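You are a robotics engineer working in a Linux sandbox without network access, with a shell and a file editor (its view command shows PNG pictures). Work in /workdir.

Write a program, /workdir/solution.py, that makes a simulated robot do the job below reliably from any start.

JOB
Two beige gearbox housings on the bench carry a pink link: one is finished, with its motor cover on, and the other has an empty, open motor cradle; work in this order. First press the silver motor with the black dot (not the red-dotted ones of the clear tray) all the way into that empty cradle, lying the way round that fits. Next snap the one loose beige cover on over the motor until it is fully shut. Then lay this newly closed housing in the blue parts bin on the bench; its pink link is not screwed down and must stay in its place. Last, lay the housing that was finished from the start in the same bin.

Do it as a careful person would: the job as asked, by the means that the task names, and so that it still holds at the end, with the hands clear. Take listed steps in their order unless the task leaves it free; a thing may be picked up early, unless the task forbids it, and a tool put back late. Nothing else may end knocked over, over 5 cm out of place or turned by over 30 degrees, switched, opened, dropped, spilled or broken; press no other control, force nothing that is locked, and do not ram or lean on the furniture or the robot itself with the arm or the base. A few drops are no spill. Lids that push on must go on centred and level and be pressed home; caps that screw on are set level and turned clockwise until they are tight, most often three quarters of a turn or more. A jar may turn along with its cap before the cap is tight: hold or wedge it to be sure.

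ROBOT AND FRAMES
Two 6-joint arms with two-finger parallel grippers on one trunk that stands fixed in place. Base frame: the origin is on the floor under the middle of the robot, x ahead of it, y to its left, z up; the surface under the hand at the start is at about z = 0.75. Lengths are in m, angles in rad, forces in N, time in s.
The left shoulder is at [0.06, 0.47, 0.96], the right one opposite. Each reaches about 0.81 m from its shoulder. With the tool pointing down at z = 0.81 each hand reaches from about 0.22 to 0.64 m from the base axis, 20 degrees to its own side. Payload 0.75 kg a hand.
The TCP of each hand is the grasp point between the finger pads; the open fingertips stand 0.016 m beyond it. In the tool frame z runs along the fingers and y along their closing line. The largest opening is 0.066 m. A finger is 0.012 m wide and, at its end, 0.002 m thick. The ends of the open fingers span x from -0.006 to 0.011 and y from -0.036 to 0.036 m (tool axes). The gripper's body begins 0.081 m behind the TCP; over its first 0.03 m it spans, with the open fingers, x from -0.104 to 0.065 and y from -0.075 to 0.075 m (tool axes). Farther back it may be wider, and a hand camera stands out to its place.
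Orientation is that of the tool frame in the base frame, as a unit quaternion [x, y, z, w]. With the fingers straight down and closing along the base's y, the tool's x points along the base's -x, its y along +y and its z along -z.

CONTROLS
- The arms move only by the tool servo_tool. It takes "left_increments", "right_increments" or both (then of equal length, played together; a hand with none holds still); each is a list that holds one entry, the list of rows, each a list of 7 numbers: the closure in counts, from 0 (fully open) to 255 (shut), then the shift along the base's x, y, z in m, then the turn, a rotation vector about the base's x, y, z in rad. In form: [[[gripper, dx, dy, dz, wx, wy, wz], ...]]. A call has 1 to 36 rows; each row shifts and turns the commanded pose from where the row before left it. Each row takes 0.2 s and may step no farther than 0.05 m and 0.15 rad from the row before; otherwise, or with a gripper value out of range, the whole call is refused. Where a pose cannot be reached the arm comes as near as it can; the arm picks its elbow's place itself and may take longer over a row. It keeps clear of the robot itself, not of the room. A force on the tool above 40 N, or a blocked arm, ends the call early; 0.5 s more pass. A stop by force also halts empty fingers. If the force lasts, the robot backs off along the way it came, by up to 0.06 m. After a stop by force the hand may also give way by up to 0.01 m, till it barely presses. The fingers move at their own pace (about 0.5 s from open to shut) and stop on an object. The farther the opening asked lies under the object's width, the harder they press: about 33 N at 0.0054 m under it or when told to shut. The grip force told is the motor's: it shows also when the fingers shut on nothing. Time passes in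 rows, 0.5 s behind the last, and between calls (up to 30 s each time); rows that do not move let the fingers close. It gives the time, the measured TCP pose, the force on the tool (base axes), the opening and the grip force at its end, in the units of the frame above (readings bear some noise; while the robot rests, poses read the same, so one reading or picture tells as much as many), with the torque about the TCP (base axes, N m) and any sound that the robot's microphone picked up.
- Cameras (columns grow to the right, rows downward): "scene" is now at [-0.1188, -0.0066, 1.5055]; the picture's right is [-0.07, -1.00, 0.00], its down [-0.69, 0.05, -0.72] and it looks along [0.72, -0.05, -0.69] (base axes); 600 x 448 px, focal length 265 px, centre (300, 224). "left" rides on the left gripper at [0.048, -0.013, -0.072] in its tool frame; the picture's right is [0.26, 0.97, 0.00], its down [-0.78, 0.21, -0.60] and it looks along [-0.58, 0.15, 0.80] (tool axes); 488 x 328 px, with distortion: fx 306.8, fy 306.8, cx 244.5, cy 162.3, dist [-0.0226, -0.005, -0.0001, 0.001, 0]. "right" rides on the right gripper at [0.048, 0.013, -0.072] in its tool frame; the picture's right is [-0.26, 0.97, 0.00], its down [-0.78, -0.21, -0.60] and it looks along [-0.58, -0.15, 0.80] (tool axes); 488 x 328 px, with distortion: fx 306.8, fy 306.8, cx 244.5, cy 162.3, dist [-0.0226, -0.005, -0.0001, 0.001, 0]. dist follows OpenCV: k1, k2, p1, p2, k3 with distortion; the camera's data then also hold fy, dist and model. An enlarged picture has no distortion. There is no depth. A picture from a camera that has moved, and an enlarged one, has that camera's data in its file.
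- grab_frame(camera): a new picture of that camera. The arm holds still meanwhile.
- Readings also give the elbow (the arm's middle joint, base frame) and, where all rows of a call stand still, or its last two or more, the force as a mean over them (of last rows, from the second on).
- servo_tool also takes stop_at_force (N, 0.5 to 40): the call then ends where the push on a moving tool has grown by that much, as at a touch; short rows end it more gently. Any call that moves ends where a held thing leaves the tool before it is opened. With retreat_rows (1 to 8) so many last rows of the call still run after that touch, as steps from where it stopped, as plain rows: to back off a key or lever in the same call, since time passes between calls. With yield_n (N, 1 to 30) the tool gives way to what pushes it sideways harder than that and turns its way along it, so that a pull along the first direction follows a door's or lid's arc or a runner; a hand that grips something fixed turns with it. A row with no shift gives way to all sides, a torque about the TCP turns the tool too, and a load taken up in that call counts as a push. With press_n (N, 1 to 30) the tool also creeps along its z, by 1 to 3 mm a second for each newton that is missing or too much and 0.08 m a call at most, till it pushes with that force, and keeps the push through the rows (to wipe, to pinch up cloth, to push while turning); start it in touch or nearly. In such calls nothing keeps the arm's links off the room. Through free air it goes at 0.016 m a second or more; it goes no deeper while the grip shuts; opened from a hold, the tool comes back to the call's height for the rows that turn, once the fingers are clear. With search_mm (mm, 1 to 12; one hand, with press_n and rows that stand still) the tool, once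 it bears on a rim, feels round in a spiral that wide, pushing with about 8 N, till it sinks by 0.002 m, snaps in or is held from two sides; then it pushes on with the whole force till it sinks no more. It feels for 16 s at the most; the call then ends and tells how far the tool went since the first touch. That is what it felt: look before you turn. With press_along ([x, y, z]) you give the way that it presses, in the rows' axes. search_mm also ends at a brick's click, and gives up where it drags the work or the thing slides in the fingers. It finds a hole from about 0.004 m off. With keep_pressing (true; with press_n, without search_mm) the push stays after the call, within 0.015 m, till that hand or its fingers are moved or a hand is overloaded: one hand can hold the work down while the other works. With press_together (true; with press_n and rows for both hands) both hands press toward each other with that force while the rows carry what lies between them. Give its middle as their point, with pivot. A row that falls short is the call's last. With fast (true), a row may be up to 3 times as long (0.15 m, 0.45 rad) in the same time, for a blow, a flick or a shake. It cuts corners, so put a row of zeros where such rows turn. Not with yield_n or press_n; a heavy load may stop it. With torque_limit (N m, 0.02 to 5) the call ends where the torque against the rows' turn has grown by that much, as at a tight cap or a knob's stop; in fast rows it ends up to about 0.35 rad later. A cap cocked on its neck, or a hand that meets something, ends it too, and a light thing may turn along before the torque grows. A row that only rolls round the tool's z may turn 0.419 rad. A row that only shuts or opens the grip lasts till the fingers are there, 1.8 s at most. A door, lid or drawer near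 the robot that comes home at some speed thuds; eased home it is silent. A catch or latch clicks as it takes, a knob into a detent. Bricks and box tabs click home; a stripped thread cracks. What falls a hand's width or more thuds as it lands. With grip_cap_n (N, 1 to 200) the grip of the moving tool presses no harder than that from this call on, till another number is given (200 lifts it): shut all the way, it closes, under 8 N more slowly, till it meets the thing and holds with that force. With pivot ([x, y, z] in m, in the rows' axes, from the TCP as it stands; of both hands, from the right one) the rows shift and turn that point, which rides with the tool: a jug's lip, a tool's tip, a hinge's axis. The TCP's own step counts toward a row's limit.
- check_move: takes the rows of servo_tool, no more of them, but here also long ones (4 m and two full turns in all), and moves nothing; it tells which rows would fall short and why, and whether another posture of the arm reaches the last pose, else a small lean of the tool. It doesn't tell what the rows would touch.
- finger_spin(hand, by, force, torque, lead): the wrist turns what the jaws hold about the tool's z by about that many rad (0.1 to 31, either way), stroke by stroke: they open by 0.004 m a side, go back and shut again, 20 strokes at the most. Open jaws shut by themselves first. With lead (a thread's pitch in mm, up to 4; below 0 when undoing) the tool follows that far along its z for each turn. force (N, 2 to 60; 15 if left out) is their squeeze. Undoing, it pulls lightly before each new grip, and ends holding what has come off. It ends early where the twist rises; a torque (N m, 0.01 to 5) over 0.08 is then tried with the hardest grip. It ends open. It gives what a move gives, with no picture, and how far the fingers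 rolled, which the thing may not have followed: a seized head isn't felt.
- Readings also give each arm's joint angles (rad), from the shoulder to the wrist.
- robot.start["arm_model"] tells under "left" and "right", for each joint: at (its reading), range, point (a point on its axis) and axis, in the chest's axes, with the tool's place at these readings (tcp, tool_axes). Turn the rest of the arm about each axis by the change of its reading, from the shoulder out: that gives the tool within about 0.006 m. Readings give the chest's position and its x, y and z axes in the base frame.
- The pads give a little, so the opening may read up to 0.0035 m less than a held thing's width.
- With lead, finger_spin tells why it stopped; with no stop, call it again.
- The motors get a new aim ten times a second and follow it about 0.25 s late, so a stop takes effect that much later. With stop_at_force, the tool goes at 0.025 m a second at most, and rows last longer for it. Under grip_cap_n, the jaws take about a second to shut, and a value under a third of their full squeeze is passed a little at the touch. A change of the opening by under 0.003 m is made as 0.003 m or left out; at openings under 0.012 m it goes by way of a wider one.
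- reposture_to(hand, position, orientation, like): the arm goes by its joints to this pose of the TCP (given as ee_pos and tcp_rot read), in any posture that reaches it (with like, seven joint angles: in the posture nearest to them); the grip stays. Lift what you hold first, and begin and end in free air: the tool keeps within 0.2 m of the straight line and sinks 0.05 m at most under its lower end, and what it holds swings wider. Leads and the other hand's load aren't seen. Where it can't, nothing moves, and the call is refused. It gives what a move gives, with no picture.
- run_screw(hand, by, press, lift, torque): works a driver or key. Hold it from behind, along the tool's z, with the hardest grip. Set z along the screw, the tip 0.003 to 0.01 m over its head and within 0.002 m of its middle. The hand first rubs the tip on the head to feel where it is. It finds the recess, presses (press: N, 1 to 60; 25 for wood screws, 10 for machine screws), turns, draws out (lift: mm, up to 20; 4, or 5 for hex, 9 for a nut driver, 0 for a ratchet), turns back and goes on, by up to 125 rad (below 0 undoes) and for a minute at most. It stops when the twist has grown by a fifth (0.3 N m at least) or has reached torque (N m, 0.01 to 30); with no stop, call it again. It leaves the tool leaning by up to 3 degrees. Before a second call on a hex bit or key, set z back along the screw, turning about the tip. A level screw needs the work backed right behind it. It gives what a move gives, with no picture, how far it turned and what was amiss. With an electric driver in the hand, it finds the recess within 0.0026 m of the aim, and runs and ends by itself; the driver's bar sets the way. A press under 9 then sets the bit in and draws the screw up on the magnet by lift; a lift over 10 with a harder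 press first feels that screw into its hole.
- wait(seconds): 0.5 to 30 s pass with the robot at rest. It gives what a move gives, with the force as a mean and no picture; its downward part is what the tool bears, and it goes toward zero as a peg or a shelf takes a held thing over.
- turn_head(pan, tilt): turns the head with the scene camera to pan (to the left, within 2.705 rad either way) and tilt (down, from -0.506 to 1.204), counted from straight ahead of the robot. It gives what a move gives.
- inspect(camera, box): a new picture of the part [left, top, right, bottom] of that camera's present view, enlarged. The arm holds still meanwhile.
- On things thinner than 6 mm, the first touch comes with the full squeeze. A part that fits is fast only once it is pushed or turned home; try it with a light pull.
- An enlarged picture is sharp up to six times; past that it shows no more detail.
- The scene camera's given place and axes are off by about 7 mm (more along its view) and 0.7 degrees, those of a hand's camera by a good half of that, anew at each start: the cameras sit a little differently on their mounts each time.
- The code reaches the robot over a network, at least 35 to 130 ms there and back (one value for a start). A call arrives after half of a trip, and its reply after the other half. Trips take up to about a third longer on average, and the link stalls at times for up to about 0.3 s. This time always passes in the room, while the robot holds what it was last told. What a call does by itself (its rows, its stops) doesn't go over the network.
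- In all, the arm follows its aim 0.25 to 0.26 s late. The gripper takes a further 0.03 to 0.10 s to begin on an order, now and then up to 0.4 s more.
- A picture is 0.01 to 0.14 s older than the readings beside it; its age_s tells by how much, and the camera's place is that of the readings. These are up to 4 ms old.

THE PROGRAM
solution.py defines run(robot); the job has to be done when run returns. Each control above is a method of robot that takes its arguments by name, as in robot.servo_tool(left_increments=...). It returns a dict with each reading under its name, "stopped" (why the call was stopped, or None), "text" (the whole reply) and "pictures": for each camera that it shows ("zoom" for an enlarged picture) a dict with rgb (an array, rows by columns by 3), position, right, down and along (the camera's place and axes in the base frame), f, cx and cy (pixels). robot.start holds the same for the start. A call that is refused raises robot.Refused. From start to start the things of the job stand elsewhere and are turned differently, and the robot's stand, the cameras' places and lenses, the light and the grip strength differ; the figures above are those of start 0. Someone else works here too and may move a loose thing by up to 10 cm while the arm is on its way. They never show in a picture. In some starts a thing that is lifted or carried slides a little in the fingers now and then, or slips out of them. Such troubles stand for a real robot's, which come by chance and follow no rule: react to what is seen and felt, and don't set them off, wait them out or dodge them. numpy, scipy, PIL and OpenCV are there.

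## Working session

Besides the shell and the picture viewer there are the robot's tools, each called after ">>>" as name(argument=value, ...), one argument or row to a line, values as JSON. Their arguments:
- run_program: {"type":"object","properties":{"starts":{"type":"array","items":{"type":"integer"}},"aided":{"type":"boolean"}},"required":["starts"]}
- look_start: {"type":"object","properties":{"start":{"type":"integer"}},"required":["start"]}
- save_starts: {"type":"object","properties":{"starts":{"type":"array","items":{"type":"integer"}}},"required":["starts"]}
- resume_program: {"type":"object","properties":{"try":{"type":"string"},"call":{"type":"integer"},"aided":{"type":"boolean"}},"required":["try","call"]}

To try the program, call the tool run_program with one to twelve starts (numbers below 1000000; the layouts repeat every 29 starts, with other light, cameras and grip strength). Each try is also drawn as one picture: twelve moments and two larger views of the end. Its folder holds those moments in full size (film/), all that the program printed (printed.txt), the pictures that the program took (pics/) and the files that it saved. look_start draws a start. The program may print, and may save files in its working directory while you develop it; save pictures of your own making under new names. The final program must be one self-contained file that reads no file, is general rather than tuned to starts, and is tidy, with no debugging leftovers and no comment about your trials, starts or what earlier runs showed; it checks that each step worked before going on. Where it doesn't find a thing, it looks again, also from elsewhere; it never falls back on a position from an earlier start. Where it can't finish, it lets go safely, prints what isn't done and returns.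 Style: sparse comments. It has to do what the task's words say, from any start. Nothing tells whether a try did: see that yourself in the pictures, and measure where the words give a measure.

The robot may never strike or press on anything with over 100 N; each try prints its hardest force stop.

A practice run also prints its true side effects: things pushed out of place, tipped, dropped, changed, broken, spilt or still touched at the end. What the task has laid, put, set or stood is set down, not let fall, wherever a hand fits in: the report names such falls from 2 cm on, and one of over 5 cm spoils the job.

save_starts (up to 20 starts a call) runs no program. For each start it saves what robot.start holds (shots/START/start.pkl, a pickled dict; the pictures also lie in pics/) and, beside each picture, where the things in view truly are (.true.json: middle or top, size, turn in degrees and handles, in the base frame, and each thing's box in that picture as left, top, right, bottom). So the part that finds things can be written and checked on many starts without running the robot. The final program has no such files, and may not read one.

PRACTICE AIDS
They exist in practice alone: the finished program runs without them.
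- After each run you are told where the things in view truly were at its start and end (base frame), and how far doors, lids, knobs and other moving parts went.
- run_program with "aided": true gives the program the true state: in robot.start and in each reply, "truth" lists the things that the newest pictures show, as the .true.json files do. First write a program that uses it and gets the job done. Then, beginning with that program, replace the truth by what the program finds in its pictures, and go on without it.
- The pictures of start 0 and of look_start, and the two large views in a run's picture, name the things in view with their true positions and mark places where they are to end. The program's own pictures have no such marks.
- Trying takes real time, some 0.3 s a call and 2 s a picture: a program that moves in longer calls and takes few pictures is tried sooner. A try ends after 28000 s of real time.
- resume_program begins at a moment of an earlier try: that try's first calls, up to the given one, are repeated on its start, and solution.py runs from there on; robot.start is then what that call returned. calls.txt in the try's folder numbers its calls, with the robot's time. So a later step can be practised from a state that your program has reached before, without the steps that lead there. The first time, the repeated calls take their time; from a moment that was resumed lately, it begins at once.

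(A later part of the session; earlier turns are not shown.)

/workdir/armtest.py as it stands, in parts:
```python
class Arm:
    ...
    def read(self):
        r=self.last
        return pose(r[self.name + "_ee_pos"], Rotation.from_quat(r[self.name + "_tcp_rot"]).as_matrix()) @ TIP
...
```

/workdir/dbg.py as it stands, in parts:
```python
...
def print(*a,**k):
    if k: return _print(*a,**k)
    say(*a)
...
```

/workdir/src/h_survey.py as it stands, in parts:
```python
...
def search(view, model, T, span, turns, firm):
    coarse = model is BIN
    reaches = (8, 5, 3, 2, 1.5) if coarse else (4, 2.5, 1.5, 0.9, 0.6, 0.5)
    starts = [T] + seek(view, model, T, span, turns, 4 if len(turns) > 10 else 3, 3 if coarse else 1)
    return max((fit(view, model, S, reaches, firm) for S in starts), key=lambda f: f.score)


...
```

View /workdir/v/a.png

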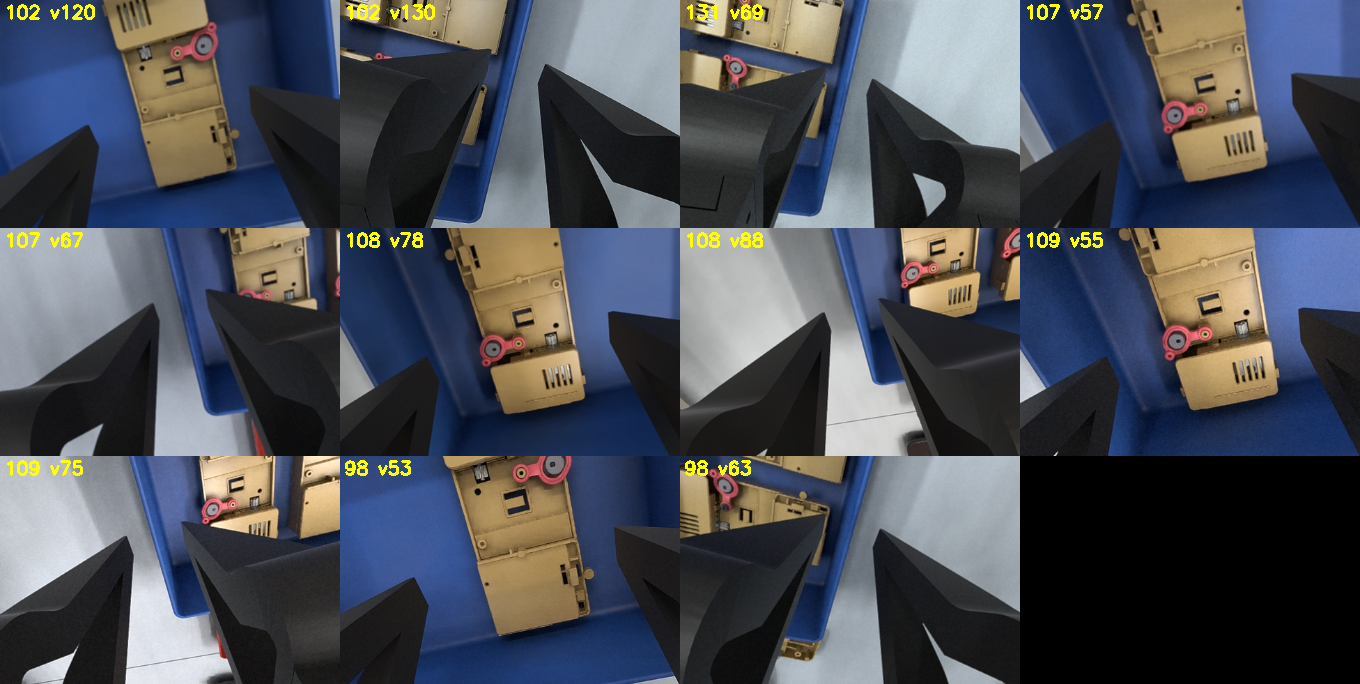

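```bash
cd /workdir && python3 - <<'E'
import glob,re
for d in sorted(glob.glob('runs/04[3-6]_start*')):
    L=open(d+'/log.txt').read().split('\n')
    for i,l in enumerate(L):
        if ' take motor width' in l:
            rt=[x for x in L[:i] if 'route motor' in x][-1]
            if 'last=True' not in rt: continue
            sg=[x for x in L[:i] if 'sight' in x and ' motor' in x and 'TROUBLE' not in x][-1]
            nxt=L[i+1:i+60]; j=next((k for k,x in enumerate(nxt) if ' take motor' in x),len(nxt)); nxt=nxt[:j]
            fe=[x for x in nxt if ' feel [' in x]
            if not fe: continue
            f=lambda x:[float(v) for v in re.findall(r'-?\d+\.\d*',x.split('feel')[1])[:6]]
            h=re.findall(r'-?\d+\.\d*',l.split('hold')[1]); t=re.search(r'tilt (-?\d+)',rt).group(1)
            deep=any('too deep' in x for x in nxt); a,b=f(fe[0]),f(fe[min(2,len(fe)-1)])
            pos=re.findall(r'-?\d+\.\d*',sg.split('motor')[1])
            print(d[5:8],d.split('start')[1].rjust(4),rt.split()[3][0],'t%3s'%t,'at',pos[0][:-2],pos[1][:-2].rjust(4),pos[2],'dur %2.0f'%(float(l.split()[0])-float(sg.split()[0])),'hold',*[x.rjust(4) for x in h[:3]],'| feel %4.1f %4.1f %4.1f  %5.1f %5.1f'%(*b[:5],),'DEEP' if deep else '')
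E
```

```text
043 1001 r t  7 at 436 -166 749.7 dur 14 hold -1.1  0.3  7.2 | feel  0.1 -0.3 -0.6   -1.2  -0.8 
043 1007 r t  7 at 273  -20 749.5 dur  8 hold -2.2  1.2  4.3 | feel -0.0  0.9 -2.9   -0.8   1.1 DEEP
043 1007 r t -7 at 272  -21 750.1 dur 11 hold  0.7 -0.2  6.2 | feel -0.1 -0.5 -0.6    0.6  -0.1 
043 1023 r t -7 at 349 -141 750.5 dur  7 hold  0.6  1.0  6.6 | feel -0.2  1.0 -0.6    0.1   0.2 
043 1025 r t  7 at 310   30 749.5 dur  9 hold -0.1 -0.0  8.6 | feel  0.1  0.3  1.0   -0.9  -0.7 
043 1030 r t  7 at 449 -161 749.7 dur 11 hold -0.4  0.3  6.9 | feel -0.2  0.3  0.1    0.3  -1.3 
043   83 r t  7 at 463  -80 749.7 dur 18 hold  0.2 -0.2  7.5 | feel  0.2 -0.7  0.2   -1.2 -15.3 DEEP
043   83 r t -7 at 371  -50 749.7 dur  5 hold -1.0 -0.1  6.7 | feel  0.0 -0.1 -0.4    0.5   0.5 
044  112 r t  7 at 458  -72 749.7 dur 12 hold  0.0 -0.2  5.7 | feel  0.1 -0.7 -1.9   -0.9  -0.0 
044  116 r t  0 at 441  -26 749.4 dur 19 hold  0.2 -0.9  6.0 | feel  0.0 -0.8 -0.8   -0.6  -0.1 
044   83 r t  7 at 463  -80 750.3 dur 28 hold -0.6  0.4  6.9 | feel -0.1 -0.1  0.7   -1.0  -6.7 
044   94 r t  7 at 321    6 750.0 dur 18 hold -0.8 -0.1  6.3 | feel  0.5 -0.1 -0.1   -0.7 -16.9 DEEP
044   94 r t  7 at 359  -45 749.6 dur 15 hold  0.2 -0.2  7.0 | feel  0.1 -1.1 -0.3   -0.5  -0.5 
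045  101 r t  0 at 406  -50 749.9 dur 31 hold  0.5 -1.4  4.1 | feel -0.1 -1.1 -2.0   -0.4   0.3 DEEP
045  101 r t  0 at 404  -52 749.5 dur 10 hold  0.2  0.3  6.4 | feel  0.1 -0.2 -0.5   -0.8   0.5 
045  102 r t  7 at 465 -174 749.3 dur  8 hold  0.5 -0.3  7.2 | feel  0.0 -0.1 -0.8   -1.6   0.2 
045  103 r t  7 at 367    8 749.9 dur 12 hold  0.2 -0.6  6.6 | feel -0.1 -1.0 -0.2    0.8  -0.7 
045  104 r t -7 at 301   39 749.6 dur  8 hold -0.7 -0.1  6.3 | feel  0.0 -0.3 -1.1   -1.2   0.8 
045  105 r t  7 at 335   13 748.4 dur 14 hold  0.6  0.5  6.6 | feel -0.3  0.8  1.6   -1.3 -11.0 
045  106 r t  7 at 372  -51 749.1 dur 11 hold -0.3  0.2  8.5 | feel  0.1  0.1  0.8   -0.3  -0.3 
046  102 r t  7 at 464 -174 749.5 dur  5 hold -0.5  0.7  7.4 | feel  0.0 -0.3 -0.6   -2.0   0.7 DEEP
046  102 r t  7 at 466 -173 749.5 dur  5 hold  0.8 -0.0  6.6 | feel  0.1  0.8 -0.1   -0.3 -15.2 DEEP
046  102 r t  0 at 448  -90 750.1 dur  9 hold -0.1  0.2  6.2 | feel -0.1  0.1  0.3    0.2   7.4 
046  102 l t -7 at 328    7 749.7 dur  7 hold -0.4 -0.8  6.2 | feel  0.0  0.1 -1.0   -0.8   0.3 
046  107 l t  7 at 404   42 749.3 dur 13 hold -0.5  0.5  7.8 | feel -0.1  0.3  0.3   -1.1  -0.3 
046  108 r t  7 at 272  -39 749.2 dur  7 hold  0.8 -0.3  6.6 | feel  0.4 -0.1 -0.2   -0.9 -17.5 DEEP
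046  108 r t -7 at 271  -38 750.0 dur  7 hold  0.6 -0.1  6.6 | feel -0.3  0.0 -1.5    0.9   6.7 DEEP
046  108 r t -7 at 271  -37 750.0 dur  5 hold  0.0 -0.6  6.3 | feel  0.1 -0.5 -0.5   -1.4   0.7 
046  109 r t -7 at 294   -0 749.7 dur  3 hold -0.7  0.2  6.7 | feel -0.0  0.2  0.7    0.3  11.8 
046  131 r t  7 at 427 -163 749.3 dur  8 hold -0.6  0.5  7.2 | feel  0.1  0.5 -0.4   -1.5  -0.1 
046   98 r t  0 at 432  -74 749.6 dur 12 hold  1.2 -0.3  7.4 | feel  0.1 -0.1  0.4   -1.2  -0.3 
```

```bash
cd /workdir && ls && cat mk.sh && wc -l src/*.py && ls runs | tail -20
```

```text
CP.pkl
HP.pkl
Tclosed.pkl
V_open.pkl
__pycache__
armtest.py
ba1.py
ba2.py
ba3.py
ba4.py
base0.py
cl.py
crop.py
dbg.py
dev.py
devdraw.py
dv
exp1.py
exp2.py
exp20.py
exp3.py
exp4.py
exp5.py
exp6.py
exp7.py
exp8.py
kin.py
lag.py
lg.sh
mk.sh
modeldev.py
mont.py
pics
runs
shots
show.py
showq.py
sm.py
solution.py
src
src_bak1
src_bak2
src_bak3
src_bak4
src_bak5
src_bak6
start0
tab.py
tk.sh
truth.txt
v
vz.py
wd.py
#!/bin/bash
cd /workdir; cat src/*.py "$@" > solution.py; python3 -m py_compile solution.py && wc -l solution.py
  103 src/a_geom.py
   53 src/b_kin.py
  235 src/c_fit.py
  116 src/d_models.py
  297 src/e_arm.py
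   98 src/f_things.py
  106 src/g_plan.py
  217 src/h_survey.py
  235 src/i_job.py
  457 src/j_steps.py
 1917 total
043_start1023
043_start1025
043_start1030
043_start83
044_start112
044_start116
044_start83
044_start94
045_start101
045_start102
045_start103
045_start104
045_start105
045_start106
046_start102
046_start107
046_start108
046_start109
046_start131
046_start98
```

```bash
cd /workdir && cat src/e_arm.py src/f_things.py
```

```text
# ---------------------------------------------------------------- arms

OPEN = 66 * MM
TRAVEL = BENCH + 0.11
JOINT_FRICTION = np.array([0.0028, 0.022, 0.009, 0.0015, 0.003, 0.005])
STIFFNESS = np.array([200, 200, 220, 50, 50, 50])
PRELOAD = np.array([0.001, 0.013, 0.003, 0, 0, 0])
SHOULDER, WRIST_JOINTS = np.eye(6)[1], np.arange(6) > 2
WRIST_SLACK = np.array([0, 0, 0, 0.003, 0.007, 0])
CREEP = np.array([0.001, 0.0025, 0.0015, 0.004, 0.004, 0.005])
ERROR_SPREAD = np.array([0.02, 0.012, 0.015, 0.05, 0.05, 0.05, 0.015, 0.015, 0.002])


def fewest_joints(A, wanted):
    """Solves A x = wanted nearly enough, with as few of the three unknowns as will do."""
    for count in range(4):
        options = [np.linalg.lstsq(A * np.isin(range(3), used), wanted, rcond=1e-3)[0].round(6)
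                   for used in itertools.combinations(range(3), count)]
        x = min(options, key=lambda x: norm(A @ x - wanted))
        if np.abs(A @ x - wanted).max() < 0.7:
            break
    return x


class Arm:
    """Poses are those of the point between the fingertips, corrected for the joints' offsets as far as learnt."""

    def __init__(self, rig, name):
        self.rig, self.name, self.side = rig, name, SIDE[name]
        self.error, self.sightings = np.zeros(9), []
        self.closure, self.load, self.hold, self.grip = 0, None, None, None
        self.aim = pose(self.now()[:3, 3], DOWN)
        self.lead = np.column_stack([np.zeros(6), JOINT_FRICTION])
        self.doubt = np.array([np.diag([0.01, 0.15 * b]) ** 2 for b in JOINT_FRICTION])
        self.lens = self.mount = self.white = None

    def sense(self, what):
        return self.rig.reading[f"{self.name}_{what}"]

    def reported(self):
        return pose(self.sense("ee_pos"), Rotation.from_quat(self.sense("tcp_rot")).as_matrix()) @ TIP

    def joints(self):
        q = np.delete(self.sense("joint angles"), 2)
        J = jacobian(q, self.side)
        return q + J.T @ np.linalg.solve(J @ J.T + 0.3 * np.eye(3), (self.reported() - forward(q, self.side))[:3, 3])

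    def at(self, q, error):
        return shifted(forward(q + error[:6], self.side), error[6:])

    def now(self):
        return self.at(self.joints(), self.error)

    def solve(self, T):
        return inverse(shifted(T, -self.error[6:]), self.side) - self.error[:6]

    def stretched(self):
        """With the elbow nearly stretched, the joints' friction alone can read as an overload."""
        return self.joints()[2] < ELBOW_BEND + 0.7

    def play(self, aims, **options):
        rows = []
        for T in aims:
            A, B = self.aim @ inv(TIP), T @ inv(TIP)
            step = np.r_[(B - A)[:3, 3], rotvec(B[:3, :3] @ A[:3, :3].T)]
            n = int(max(norm(step[:3]) / 0.049, norm(step[3:]) / 0.148)) + 1
            rows += [[self.closure, *map(float, step / n)]] * n
            self.aim = T
        for i in range(0, len(rows), 36):
            reply = self.rig.call("servo_tool", **{self.name + "_increments": [rows[i:i + 36]]}, **options)
            if reply["stopped"]:
                self.aim = self.reported()
                raise (Overload if "force" in reply["stopped"] else Trouble)(f"the {self.name} arm stopped: {reply['stopped']}")

    def follow(self, poses, free=True):
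        """Each joint's command leads it by its sag and friction, both learnt from the moves through free air."""
        start = q = self.joints()
        way, aims = np.zeros(6), []
        for T in poses:
            goal = np.clip(self.solve(T), LOWEST + [0, 0, ELBOW_BEND + 0.12, 0, 0, 0], HIGHEST)
            way = np.where(np.abs(goal - q) > 4e-4, np.sign(goal - q), way)
            q = goal
            aims.append(q + self.lead[:, 0] + way * self.lead[:, 1])
        self.play([forward(a, self.side) for a in aims + aims[-1:] + [q + self.lead[:, 0]]])
        reached = self.joints()
        self.doubt[:, 0, 0] += (0.015 * norm((reached - start)[1:])) ** 2 + 0.0003 ** 2
        for j in np.flatnonzero(WRIST_JOINTS | (way != 0) & (np.abs(reached - start) > 0.01)) if free else ():
            h = np.array([1, way[j]])
            gain = self.doubt[j] @ h / (h @ self.doubt[j] @ h + 0.0018 ** 2)
            self.lead[j] += gain * np.clip(aims[-1][j] - reached[j] - h @ self.lead[j], -0.02, 0.02)
            self.doubt[j] -= np.outer(gain, h @ self.doubt[j])

    def line(self, A, B, pace):
        """Poses from A to B: the tip goes straight, the hand turns as its joints do, eased in and out."""
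        qa, qb = self.solve(A), self.solve(B)
        swing = np.abs(qb - qa).max()
        n = max(1, int(np.ceil(1.3 * max(apart(A, B)[0] / pace, swing / (4 * pace)) - 0.2)))
        t = np.arange(1, n) / n
        return [pose(A[:3, 3] + s * (B - A)[:3, 3],
                     (blend(A, B, s) if swing < 0.6 else self.at(qa + s * (qb - qa), self.error))[:3, :3])
                for s in t - 0.3 * np.sin(2 * np.pi * t) / (2 * np.pi)] + [B]

    def move(self, *goals, pace=0.03, within=None, free=True):
        stops = [self.now(), *goals]
        self.follow([T for A, B in zip(stops, stops[1:]) for T in self.line(A, B, pace)], free)
        if within is not None:
            self.settle(goals[-1], within)

    def urge(self, change, rows=1):
        command = inverse(self.aim, self.side)
        self.play([forward(command + change * min(k / rows, 1), self.side) for k in range(1, rows + 2)])

    def sinking(self):
        """The tip's way for each unit of depth when the shoulder alone lowers it."""
        way = jacobian(self.joints(), self.side)[:, 1]
        return way / -way[2]

    def sink(self, depth):
        """Lowers the tip by the shoulder alone, which keeps its way straight; gives up at a light push."""
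        level, lever = self.now()[2, 3] - depth, -jacobian(self.joints(), self.side)[2, 1]
        self.urge(SHOULDER * (PRELOAD + max(0, depth - 2 * MM) / lever), 3)
        for _ in range(14):
            if self.now()[2, 3] < level + 0.5 * MM:
                break
            self.urge(SHOULDER * 0.8 * MM / lever)
        self.urge(-SHOULDER * PRELOAD)

    def swung(self, T, shift):
        """The pose that the wrist alone makes of T to shift the tip sideways."""
        lever = T[:3, :3] @ (TIP[:3, 3] + UP * WRIST)
        axis = np.cross(UP, shift) / lever[2]
        return pose(T[:3, 3] + (rot(axis) - np.eye(3)) @ lever, rot(axis) @ T[:3, :3])

    def sweep(self, shifts):
        """One unbroken move through the given shifts of the tip: sideways by the wrist, downward by the shoulder."""
        here, sinking, lever = self.now(), self.sinking(), -jacobian(self.joints(), self.side)[2, 1]
        start, aims, depth = inverse(self.aim, self.side), [], 0
        for shift in shifts:
            depth = max(depth, (self.swung(here, shift) - here)[2, 3] - shift[2])
            command = inverse(self.swung(self.aim, shift - depth * sinking), self.side)
            command += np.clip(command - start, -WRIST_SLACK, WRIST_SLACK)
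            command[1] += depth / lever + PRELOAD[1] * min(1, 0.7 + depth / MM)
            aims.append(forward(command, self.side))
        self.play(aims + aims[-1:])
        self.urge(-PRELOAD * SHOULDER)

    def settle(self, goal, within):
        """Creeps to within the given distances along the goal's axes: a joint that is off is urged till it gives."""
        within = np.broadcast_to(within, 3)
        way, slack = np.zeros(6), 1
        for _ in range(28):
            q, miss = self.joints(), (goal - self.now())[:3, 3]
            step = self.solve(goal) - q
            lag = inverse(self.aim, self.side) - q - self.lead[:, 0]
            if norm(miss) > 0.025 or np.abs(step).max() > 0.25 or np.abs(lag).max() > 0.06:
                break
            step[3:] *= np.abs(step[3:]) > slack * (0.01 + 6 * within.min())
            if np.all(np.abs(miss @ goal[:3, :3]) < slack * within) and not step[3:].any():
                if not way.any():
                    return
                self.urge(-way * PRELOAD)
                way, slack = np.zeros(6), 1.6
                continue
            J = goal[:3, :3].T @ jacobian(q, self.side) / within[:, None]
            step[:3] = fewest_joints(J[:, :3], miss @ goal[:3, :3] / within - J[:, 3:] @ step[3:])
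            change, way, slack = np.sign(step) - way, np.sign(step), 1
            try:
                self.urge(np.where(change, change * PRELOAD + 0.8 * step, way * CREEP))
            except Overload:
                if not self.stretched():
                    raise
                way = np.zeros(6)
        self.follow([self.now()], free=False)
        if apart(self.now(), goal)[0] > within.max() + 3 * MM:
            raise Trouble(f"the {self.name} hand does not get to its place")

    def bear_on(self, goal, force):
        """Aims at goal, and beyond it by as much as the joints give under a downward force."""
        q = self.solve(goal)
        way = np.sign(q - self.solve(raised(goal, 0.01))) * [0, 1, 0.5, 0, 0, 0]
        give = -force * jacobian(q, self.side)[2] / STIFFNESS
        self.play([blend(self.aim, forward(q + self.lead[:, 0] + way * self.lead[:, 1] + give, self.side), t) for t in (0.5, 1, 1, 1)])

    def travel(self, goal, within=None):
        here = self.now()
        shift, turn = apart(here, goal)
        near = shift < 0.05 and turn < 0.3 and min(here[2, 3], goal[2, 3]) > BENCH + 0.028
        via = [raised(T, TRAVEL - T[2, 3]) for T in (here, goal) if T[2, 3] < TRAVEL - 0.01 and not near]
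        self.move(*via, goal, pace=0.036, within=within)

    def park(self):
        home = pose((0.3, -0.47 * self.side, BENCH + 0.16), rz(0.8 * self.side) @ DOWN)
        if apart(self.now(), home)[0] > 0.05:
            self.travel(home)

    def spread(self, width):
        self.closure = int(np.clip(round(255 * (1 - width / OPEN)), 0, 255))

    def grasp(self, thing, grip):
        closure, self.closure, self.grip = self.closure, 255, grip
        self.play([self.aim] * 4, grip_cap_n=thing.force)
        if not self.filled():
            self.let_go(OPEN * (1 - closure / 255))
            raise Trouble(f"the fingers missed the {thing.name}")
        self.load, self.hold = thing, inv(thing.T) @ self.now()

    def filled(self):
        return max(self.grip.width - 4.5 * MM, 1 * MM) < self.sense("width") < self.grip.width + 2 * MM

    def let_go(self, width):
        self.spread(width)
        self.load = self.hold = None
        self.play([self.aim] * 2)

    def lower_and_open(self):
        """Goes straight down until the load rests on something, and lets go."""
        if self.load:
            drop = (self.now() @ inv(self.hold))[2, 3] - BENCH
            with contextlib.suppress(Trouble):
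                self.play([raised(self.aim, -drop - 4 * MM)], stop_at_force=15)
            self.let_go(self.grip.release)

    def eye(self, T):
        """What the hand's camera would cover with the hand at T."""
        return Camera(T @ self.mount, *self.lens)

    def look(self, points=None, margin=6 * MM):
        """An enlarged picture round the given points, with the fingers masked."""
        here = self.now()
        picture = self.rig.enlarged(self.name, self.eye(here), points, margin, 3)
        view = View(picture, here @ self.mount, self.white)
        return view.without([apply(here, X) for X in finger_hulls(self.sense("width"))])

    def calibrate(self):
        """Finds the camera's true place from the fingertips in its picture."""
        view = View(self.rig.robot.grab_frame(camera=self.name)["pictures"][self.name])
        self.lens, self.mount, self.white = (view.f, view.c, view.size), inv(self.reported()) @ view.T, view.white
        for turn in (0.7, 0.7, -2.1, 0):
            here, view = self.now(), self.look()
            view.hidden[:] = 0
            model = fingertip_model(self.sense("width"))
            best = max((fit(view, model, here @ pose(np.array(d) * MM), (7, 5, 3, 2, 1, 0.6, 0.5),
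                            (10, 10, 10, 0.006, 0.006, 0.006), here)
                        for d in itertools.product((-8, 0, 8), (-5, 5), (-8, 0, 8))), key=lambda f: f.score)
            if best.score > 0.8:
                self.mount = inv(best.T) @ view.T
                return
            self.move(pose(here[:3, 3], rz(-turn * self.side) @ here[:3, :3]))
        raise Trouble(f"the {self.name} camera does not show the fingertips clearly")

    def learn(self, T, level, before, trust=1.0):
        """Refits the offsets to a thing seen at T that lies flat at a known level, and returns its corrected pose.

        before: the number of an earlier sighting of it in the same place, or its pose in the scene camera."""
        relative = inv(self.now()) @ T
        self.sightings.append((self.joints(), relative, level, before, trust))

        def misfit(error):
            places = [self.at(q, error) @ C for q, C, *_ in self.sightings]
            rows = [error / ERROR_SPREAD]
            for S, (_, _, z, other, weight) in zip(places, self.sightings):
                rows.append(weight * np.r_[(S[2, 3] - z) / MM, S[:2, 2] / 0.008])
                if other is not None:
                    other, spread = (places[other], 1) if isinstance(other, int) else (other, 5)
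                    rows.append(weight / spread * np.r_[(S - other)[:2, 3] / MM, wrap(yaw_of(S) - yaw_of(other)) / 0.005])
            return np.concatenate(rows)

        self.error = least_squares(misfit, self.error, x_scale=ERROR_SPREAD, loss="soft_l1", f_scale=1.5, ftol=1e-4).x
        return self.now() @ relative


class Rig:
    def __init__(self, robot):
        self.robot, self.reading, self.snapped = robot, robot.start, False
        self.arms = [Arm(self, name) for name in SIDE]

    def call(self, control, **arguments):
        try:
            self.reading = getattr(self.robot, control)(**arguments)
        except self.robot.Refused as refusal:
            raise Trouble(f"{control} was refused: {refusal}")
        self.snapped |= "snap" in str(self.reading.get("heard"))
        return self.reading

    def enlarged(self, name, camera, points, margin, most):
        size = camera.size
        box = np.r_[0, 0, size]
        if points is not None:
            uv = np.clip(camera.project(points), 0, size)
            low, high = uv.min(0), uv.max(0)
            part = ((high - low + 2 * margin * camera.scale(points.mean(0))) / size).max()
            half = size * np.clip(part, 1 / most, 1) / 2
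            middle = np.clip((low + high) / 2, half, size - half)
            box = np.r_[middle - half, middle + half]
        return self.robot.inspect(camera=name, box=box.round().astype(int).tolist())["pictures"]["zoom"]


# ---------------------------------------------------------------- things, and the ways to hold them

TILTS = np.radians([0, 7, -7, 14, -14, 20, -20, 25, -25])
STEEP = np.radians([32, -32, 40, -40])


class Box:
    def __init__(self, T, bounds):
        corners = box_corners(*bounds)
        self.T, self.corners = T, apply(T, corners)
        self.inward = inv(T @ pose(corners.mean(0)))
        self.half = np.ptp(corners, axis=0) / 2

    def gap(self, points):
        return (np.abs(apply(self.inward, points)) - self.half).max(1).min()


class Grip:
    """The hand's pose in a thing's frame; width, opening and release are the fingers' gaps, in mm."""

    def __init__(self, point, closing, tilt, gaps, cost, lean, makeshift):
        self.G = pose(np.array(point) * MM, rz(closing - np.pi / 2) @ rx(lean) @ ry(tilt) @ DOWN)
        self.width, self.opening, self.release = np.array(gaps) * MM
        self.cost, self.makeshift = cost + (tilt / (0.2 if tilt > 0 else 0.14)) ** 2, makeshift


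def grips(point, closing, gaps, cost=0.0, leans=(0.0,), tilts=TILTS, makeshift=False, poor_view=0.0):
    """A makeshift grip only moves the thing to a better place. poor_view: the cost of having the camera on the thing's +y side."""
    return [Grip(point, closing + flip, tilt, gaps, cost + extra, lean, makeshift)
            for flip, extra in ((0, poor_view), (np.pi, 0)) for tilt in tilts for lean in leans]


class Thing:
    def __init__(self, name, model, bounds, holds, force=25):
        self.name, self.model, self.bounds, self.grips, self.force = name, model, bounds, holds, force
        self.T = self.charted = self.witness = None
        self.seen, self.spurned = {}, []
        self.skin = np.vstack([box_corners(np.linspace(*bounds[0], 6), np.linspace(*bounds[1], 9), bounds[2])])

    def put(self, T, charted=False):
        self.T, self.charted, self.witness, self.seen = T, T if charted else None, None, {}

    def boxes(self, T=None):
        return [Box(self.T if T is None else T, self.bounds)]

    def distrust(self, arm, grip):
        """The added cost of a grip that is like those that have failed."""
        return sum(max(0, 5 - 6 * apart(other.G, grip.G)[1]) for hand, other in self.spurned if hand is arm)


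class Bin(Thing):
    def __init__(self):
        x, y = BIN_HALF
        by_walls = [g for s in (-1, 1) for aside in (0, -22, 22)
                    for point, closing in (((s * (x - 1.5), aside), 0), ((aside, s * (y - 1.5)), np.pi / 2))
                    for g in grips((*point, BIN_RIM - 16), closing, (BIN_WALL, 30, 24), abs(aside) / 5, tilts=np.r_[TILTS, STEEP[:2]])]
        super().__init__("blue bin", BIN, ((-x, x), (-y, y), (0, BIN_RIM)), by_walls, 8)
        self.contents = {}

    def covers(self, T):
        return np.all(np.abs((inv(self.T) @ T)[:2, 3]) < BIN_HALF * MM)

    def boxes(self, T=None):
        (x, y), z, T = BIN_HALF, (0, BIN_RIM), self.T if T is None else T
        walls = [Box(T, bounds) for s in (-1, 1) for bounds in
                 (((s * x, s * (x - BIN_WALL)), (-y, y), z), ((-x, x), (s * y, s * (y - BIN_WALL)), z))]
        return walls + [Box(T @ place, thing.bounds) for thing, place in self.contents.items()]


class Part(Thing):
    """A thing that snaps into its seat on the housing when fingertips, span mm apart, push on its top."""

    def __init__(self, name, model, bounds, holds, seat, span):
        super().__init__(name, model, bounds, holds)
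        self.seat, self.pushes = seat, grips((0, 0, bounds[2][1]), 0, (span, span, span), poor_view=1.5)


def new_motor():
    return Part("motor", MOTOR, ((-10, 10), (-20, 16), (0, 15)),
                [g for tilt in TILTS for g in grips((0, 0, 6.4 + 3 * abs(tilt)), 0, (20, 32, 23), tilts=[tilt])]
                + grips((0, 0, 6.4), 0, (20, 32, 26), 6, leans=(0.2, -0.2), makeshift=True)
                + grips((0, 0, 5), 0, (20, 32, 26), tilts=STEEP, makeshift=True)
                + grips((0, -2, 4), np.pi / 2, (35, 48, 46), 14, tilts=np.r_[TILTS[3:], STEEP], makeshift=True), MOTOR_SEAT, 6)


def new_cover():
    return Part("cover", COVER, ((-27.5, 27.5), (-19.5, 17.6), (0, 12.5)),
                grips((0, -7, 6.5), 0, (52, 64, 59), poor_view=8)
                + grips((0, -7, 7), 0, (52, 64, 59), tilts=STEEP, makeshift=True)
                + grips((0, -1, 7), np.pi / 2, (36, 48, 46), 8, tilts=np.r_[TILTS, STEEP], makeshift=True), COVER_SEAT, 26)


def new_housing(name, model):
    by_gearbox = [g for tilt in np.r_[TILTS, STEEP] for g in grips(
        (10, -39, 13.5 + 5 * abs(np.sin(tilt))), np.pi / 2, (41, 50, 48), 6, tilts=[tilt], makeshift=abs(tilt) > 0.3)]
    return Thing(name, model, ((-26, 31.5), (-60, 60), (0, 22.3)), grips((0, -11, 4.5), 0, (52, 64, 57)) + by_gearbox)
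```

```bash
cd /workdir && cat src/i_job.py
```

```text
# ---------------------------------------------------------------- handling

SLIGHT_TURNS = np.radians(np.arange(-12, 13, 4))


class Hands:
    def __init__(self, robot):
        self.rig = Rig(robot)
        self.scout = Scout(self.rig)
        self.arms = []
        self.motor, self.cover, self.bin = new_motor(), new_cover(), Bin()
        self.fresh = new_housing("housing with the loose link", HOUSING_OPEN)
        self.finished = new_housing("finished housing", HOUSING_SHUT)
        self.loose = [self.bin, self.fresh, self.finished, self.cover, self.motor]
        self.keep_free = []

    def boxes(self, *besides):
        return [box for thing in self.loose if thing not in besides for box in thing.boxes()]

    def load_hull(self, arm):
        return [apply(arm.now() @ inv(arm.hold), box_corners(*arm.load.bounds))] if arm.load else []

    def sight(self, arm, thing, span=5 * MM, view=None):
        """Measures a thing that lies flat, and lets the arm learn from it."""
        view = view or arm.look(apply(thing.T, thing.model.hull), span)
        view = view.without(self.load_hull(arm))
        firm = (20, 20, 2, 0.02, 0.02, 0.5) if arm in self.arms else (20, 20, 20, 0.2, 0.2, 0.5)
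        found = hunt(view, thing.model, thing.T, span, SLIGHT_TURNS if span > 0.01 else [0], firm)
        if found.score < 0.6 and span > 0.02 and thing is not self.bin:
            turned = hunt(view, thing.model, thing.T, span, ALL_ROUND, firm)
            found = turned if turned.score > 0.7 and turned.count > 120 else found
        if found.score < 0.55 or found.count < 20 or not marked_right(view, thing, found.T):
            raise Trouble(f"the {thing.name} is not where it was")
        before = thing.seen.get(arm, thing.charted)
        if apart(found.T, thing.T)[0] > 0.01 and arm in self.arms:
            thing.put(found.T)
            before = None
        level = BENCH + BIN_FLOOR * MM * (thing in self.bin.contents)
        T = arm.learn(found.T, level, before, 0.3 if thing in (self.motor, self.bin) else 1)
        thing.seen[arm], thing.witness = len(arm.sightings) - 1, arm
        middle = pose(thing.model.centre)
        thing.T = pose((T @ middle)[:3, 3], rz(yaw_of(T))) @ inv(middle)
        return T

    def true_up(self, arm):
        """Looks at a housing from several sides, to learn the arm's offsets."""
        def stands(thing):
            poses = [pose(thing.T[:3, 3] + UP * 0.01, rz(yaw) @ ry(tilt) @ DOWN) @ pose((0.028, 0, -0.06))
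                     for yaw in np.radians(np.arange(0, 360, 30)) for tilt in (0, 0.4, -0.25)]
            return [T for T in poses if np.all(np.array(room(arm, T, OPEN, self.boxes())) > (0.2, 0.02))]

        thing = max((self.fresh, self.finished), key=lambda t: len(stands(t)))
        poses = stands(thing)
        if len(poses) < 4:
            return
        marks = np.array([arm.solve(T) for T in poses]) * [1, 1, 1, 1, 1, 0.15]
        chosen = [int(np.argmin(np.linalg.norm(marks - marks.mean(0), axis=1)))]
        while len(chosen) < 4:
            chosen.append(int(np.linalg.norm(marks[:, None] - marks[chosen], axis=2).min(1).argmax()))
        arm.spread(OPEN)
        for k in sorted(chosen, key=lambda k: -marks[k, 5]):
            arm.travel(poses[k])
            with contextlib.suppress(Trouble):
                self.sight(arm, thing, 0.035)
        if len(arm.sightings) < 3:
            raise Trouble(f"the {arm.name} camera does not find the {thing.name}")
        self.arms.append(arm)

    def use(self, arm):
        for other in self.rig.arms:
            if other is not arm:
                other.park()
        return arm

    def vantage(self, arm, H, width):
        for back in ((20, 0, -45), (10, 0, -45), (0, 0, -45)):
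            T = H @ pose(np.array(back) * MM)
            if T[2, 3] > H[2, 3] + 0.03 and np.all(np.array(room(arm, T, width, self.boxes())) > (0.05, 6 * MM)):
                return T
        return raised(H, 0.04)

    def spots(self, thing):
        """Free places on the bench, nearest first."""
        others = self.boxes(thing) + self.keep_free
        spots = [lying(x, y, yaw) for x in (0.29, 0.33, 0.37) for y in np.arange(-0.35, 0.36, 0.05)
                 for yaw in np.radians(np.arange(0, 360, 30))]
        for S in sorted(spots, key=lambda S: apart(S, thing.T) @ np.array([1, 0.03])):
            skin = apply(S, thing.skin)
            if min(box.gap(skin) for box in others) > 0.025 and self.scout.chart.bare(skin, 0.02, thing.boxes()):
                yield S

    def detour(self, thing, takes, worth):
        """The best plan that brings a thing to a free spot; worth gives the cost of going on from there."""
        boxes, best, tried = self.boxes(thing), None, 0
        for S in self.spots(thing):
            plan = direct(thing, thing.T, takes, lambda arm: [S], boxes, boxes)
            if plan and (best is None or plan.cost < best.cost):
                plan.cost += worth(S) + 10 * apart(S, thing.T)[0]
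                if plan.cost < (best.cost if best else np.inf):
                    best = plan
            tried += best is not None and best.cost < 20
            if tried > 60 or best and best.cost < 2:
                break
        return best

    def route(self, thing, goals, onto=None):
        """A plan for the next leg: straight to a goal, or by way of a free spot for a better grip."""
        boxes, there = self.boxes(thing), self.boxes(thing, onto)
        above = 0.04 if onto else LIFTS[-1]
        takes = holds(self.arms, thing, thing.T, boxes)

        def onward(S, takes=None):
            takes = holds(self.arms, thing, S, boxes) if takes is None else takes
            return direct(thing, S, {k: c for k, c in takes.items() if not k[1].makeshift}, goals, there, boxes, above)

        plan = onward(thing.T, takes)
        if plan is None or plan.cost > 9:
            other = self.detour(thing, takes, lambda S: getattr(onward(S), "cost", np.inf))
            if other and (plan is None or other.cost + 5 < plan.cost):
                return other, False
        return plan, True

    def locate(self):
        missing = self.scout.survey(self.loose)
        if missing:
            raise Trouble(f"the {missing[0].name} is not to be seen")

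    def take(self, thing, planner):
        """Picks the thing up as the planner says, planning anew whenever it is seen to lie otherwise."""
        for _ in range(4):
            plan, last = planner()
            if plan is None:
                raise Trouble(f"there is no way to move the {thing.name}")
            arm, grip, planned = self.use(plan.arm), plan.grip, thing.T
            arm.spread(grip.opening)
            arm.travel(self.vantage(arm, thing.T @ grip.G, grip.opening))
            self.sight(arm, thing, 0.03)
            shift, turn = apart(planned, thing.T)
            if shift < 0.008 and turn < 0.1 and effort(arm, thing.T @ grip.G, grip.opening, self.boxes(thing)) < np.inf:
                break
        else:
            raise Trouble(f"the {thing.name} does not stay in reach")
        thing.spurned.append((arm, grip))
        over = (thing.bounds[2][1] + 4) * MM - grip.G[2, 3]
        arm.move(raised(thing.T @ grip.G, over), within=1.5 * MM)
        self.sight(arm, thing)
        arm.settle(raised(thing.T @ grip.G, over), 1.2 * MM)
        arm.move(thing.T @ grip.G, pace=0.012, within=0.8 * MM)
        arm.grasp(thing, grip)
        thing.spurned.pop()
        return plan, last

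    def feel(self, arm, view=None):
        """Measures how the held thing sits in the fingers."""
        thing, here = arm.load, arm.now()
        T = here @ inv(arm.hold)
        view = view or arm.look(apply(T, thing.model.hull))
        firm = (5, 5, 3, 0.1, 0.05, 0.05)
        found = fit(view, thing.model, T, firm=firm)
        if found.score < 0.7:
            across = T[:3, :3].T @ here[:3, 1]
            starts = [T @ pose(arm.hold[:3, 3] + d * np.cross(across, UP) - UP * h, rot(a * across)) @ pose(-arm.hold[:3, 3])
                      for d in (-0.004, 0, 0.004) for h in (0, 0.003) for a in (-0.3, -0.12, 0, 0.12, 0.3)]
            if thing is self.motor:
                starts += [T @ pose(MOTOR.centre, ry(roll)) @ pose(-MOTOR.centre) for roll in (-0.3, -0.15, 0.15, 0.3)]
            found = max([found, fit(view, thing.model.unsigned(), T, firm=firm)]
                        + [fit(view, thing.model, S, (4, 2.5, 1.5, 0.9, 0.6, 0.5), firm) for S in starts], key=lambda f: f.score)
        if found.score < 0.45:
            raise Trouble(f"the {thing.name} does not sit right in the fingers")
        arm.hold = inv(found.T) @ here

    def carry(self, arm, goal):
        thing = arm.load
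        for _ in range(3):
            path = carry_path(arm, thing, arm.hold, arm.grip.width, arm.now(), goal @ arm.hold, self.boxes(thing))
            if path is None:
                break
            try:
                arm.follow(path)
                return arm.settle(path[-1], np.array([4, 4, 10]) * MM)
            except Overload:
                if not arm.stretched():
                    raise
        raise Trouble(f"there is no clear way for the {thing.name}")

    def lay(self, arm, goal, stow=False):
        thing, up = arm.load, arm.now()[2, 3]
        H = goal @ arm.hold
        arm.move(shifted(H, UP * (up - H[2, 3])), within=np.array([2, 2, 8]) * MM)
        arm.move(raised(H, 8 * MM), pace=0.018, within=1.2 * MM)
        arm.move(raised(H, -1.5 * MM), pace=0.005, free=False)
        thing.put(goal)
        self.loose = [other for other in self.loose if other is not thing]
        if stow:
            self.bin.contents[thing] = inv(self.bin.T) @ goal
        else:
            self.loose.append(thing)
        arm.let_go(arm.grip.release)
        arm.move(shifted(H, UP * (up - H[2, 3])), pace=0.02)

    def set_down(self, arm):
        thing, boxes = arm.load, self.boxes(arm.load)
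        for S in itertools.chain([levelled(thing.T)] * (thing in self.loose), self.spots(thing)):
            H = S @ arm.hold
            if effort(arm, H, arm.grip.release, boxes) < 8 and carry_path(arm, thing, arm.hold, arm.grip.width, arm.now(), H, boxes):
                self.carry(arm, S)
                return self.lay(arm, S)
        raise Trouble(f"there is no place to put the {thing.name} down")

    def improve(self, thing, worth):
        """Moves a thing to a free spot if going on from there costs clearly less."""
        def planner():
            return self.detour(thing, holds(self.arms, thing, thing.T, self.boxes(thing)), worth), False

        cost = worth(thing.T)
        plan = planner()[0] if cost > 3 else None
        if plan and worth(plan.goal) + 2 < cost:
            self.leg(*self.take(thing, planner))

    def leg(self, plan, last):
        self.carry(plan.arm, plan.goal)
        if not last:
            self.feel(plan.arm)
            self.lay(plan.arm, plan.goal)

    def bring(self, thing, planner):
        """Leaves the thing hanging in a hand above its goal."""
        for _ in range(4):
            plan, last = self.take(thing, planner)
            self.leg(plan, last)
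            if last:
                return plan.arm, plan.goal
        raise Trouble(f"the {thing.name} does not get to its place")
```

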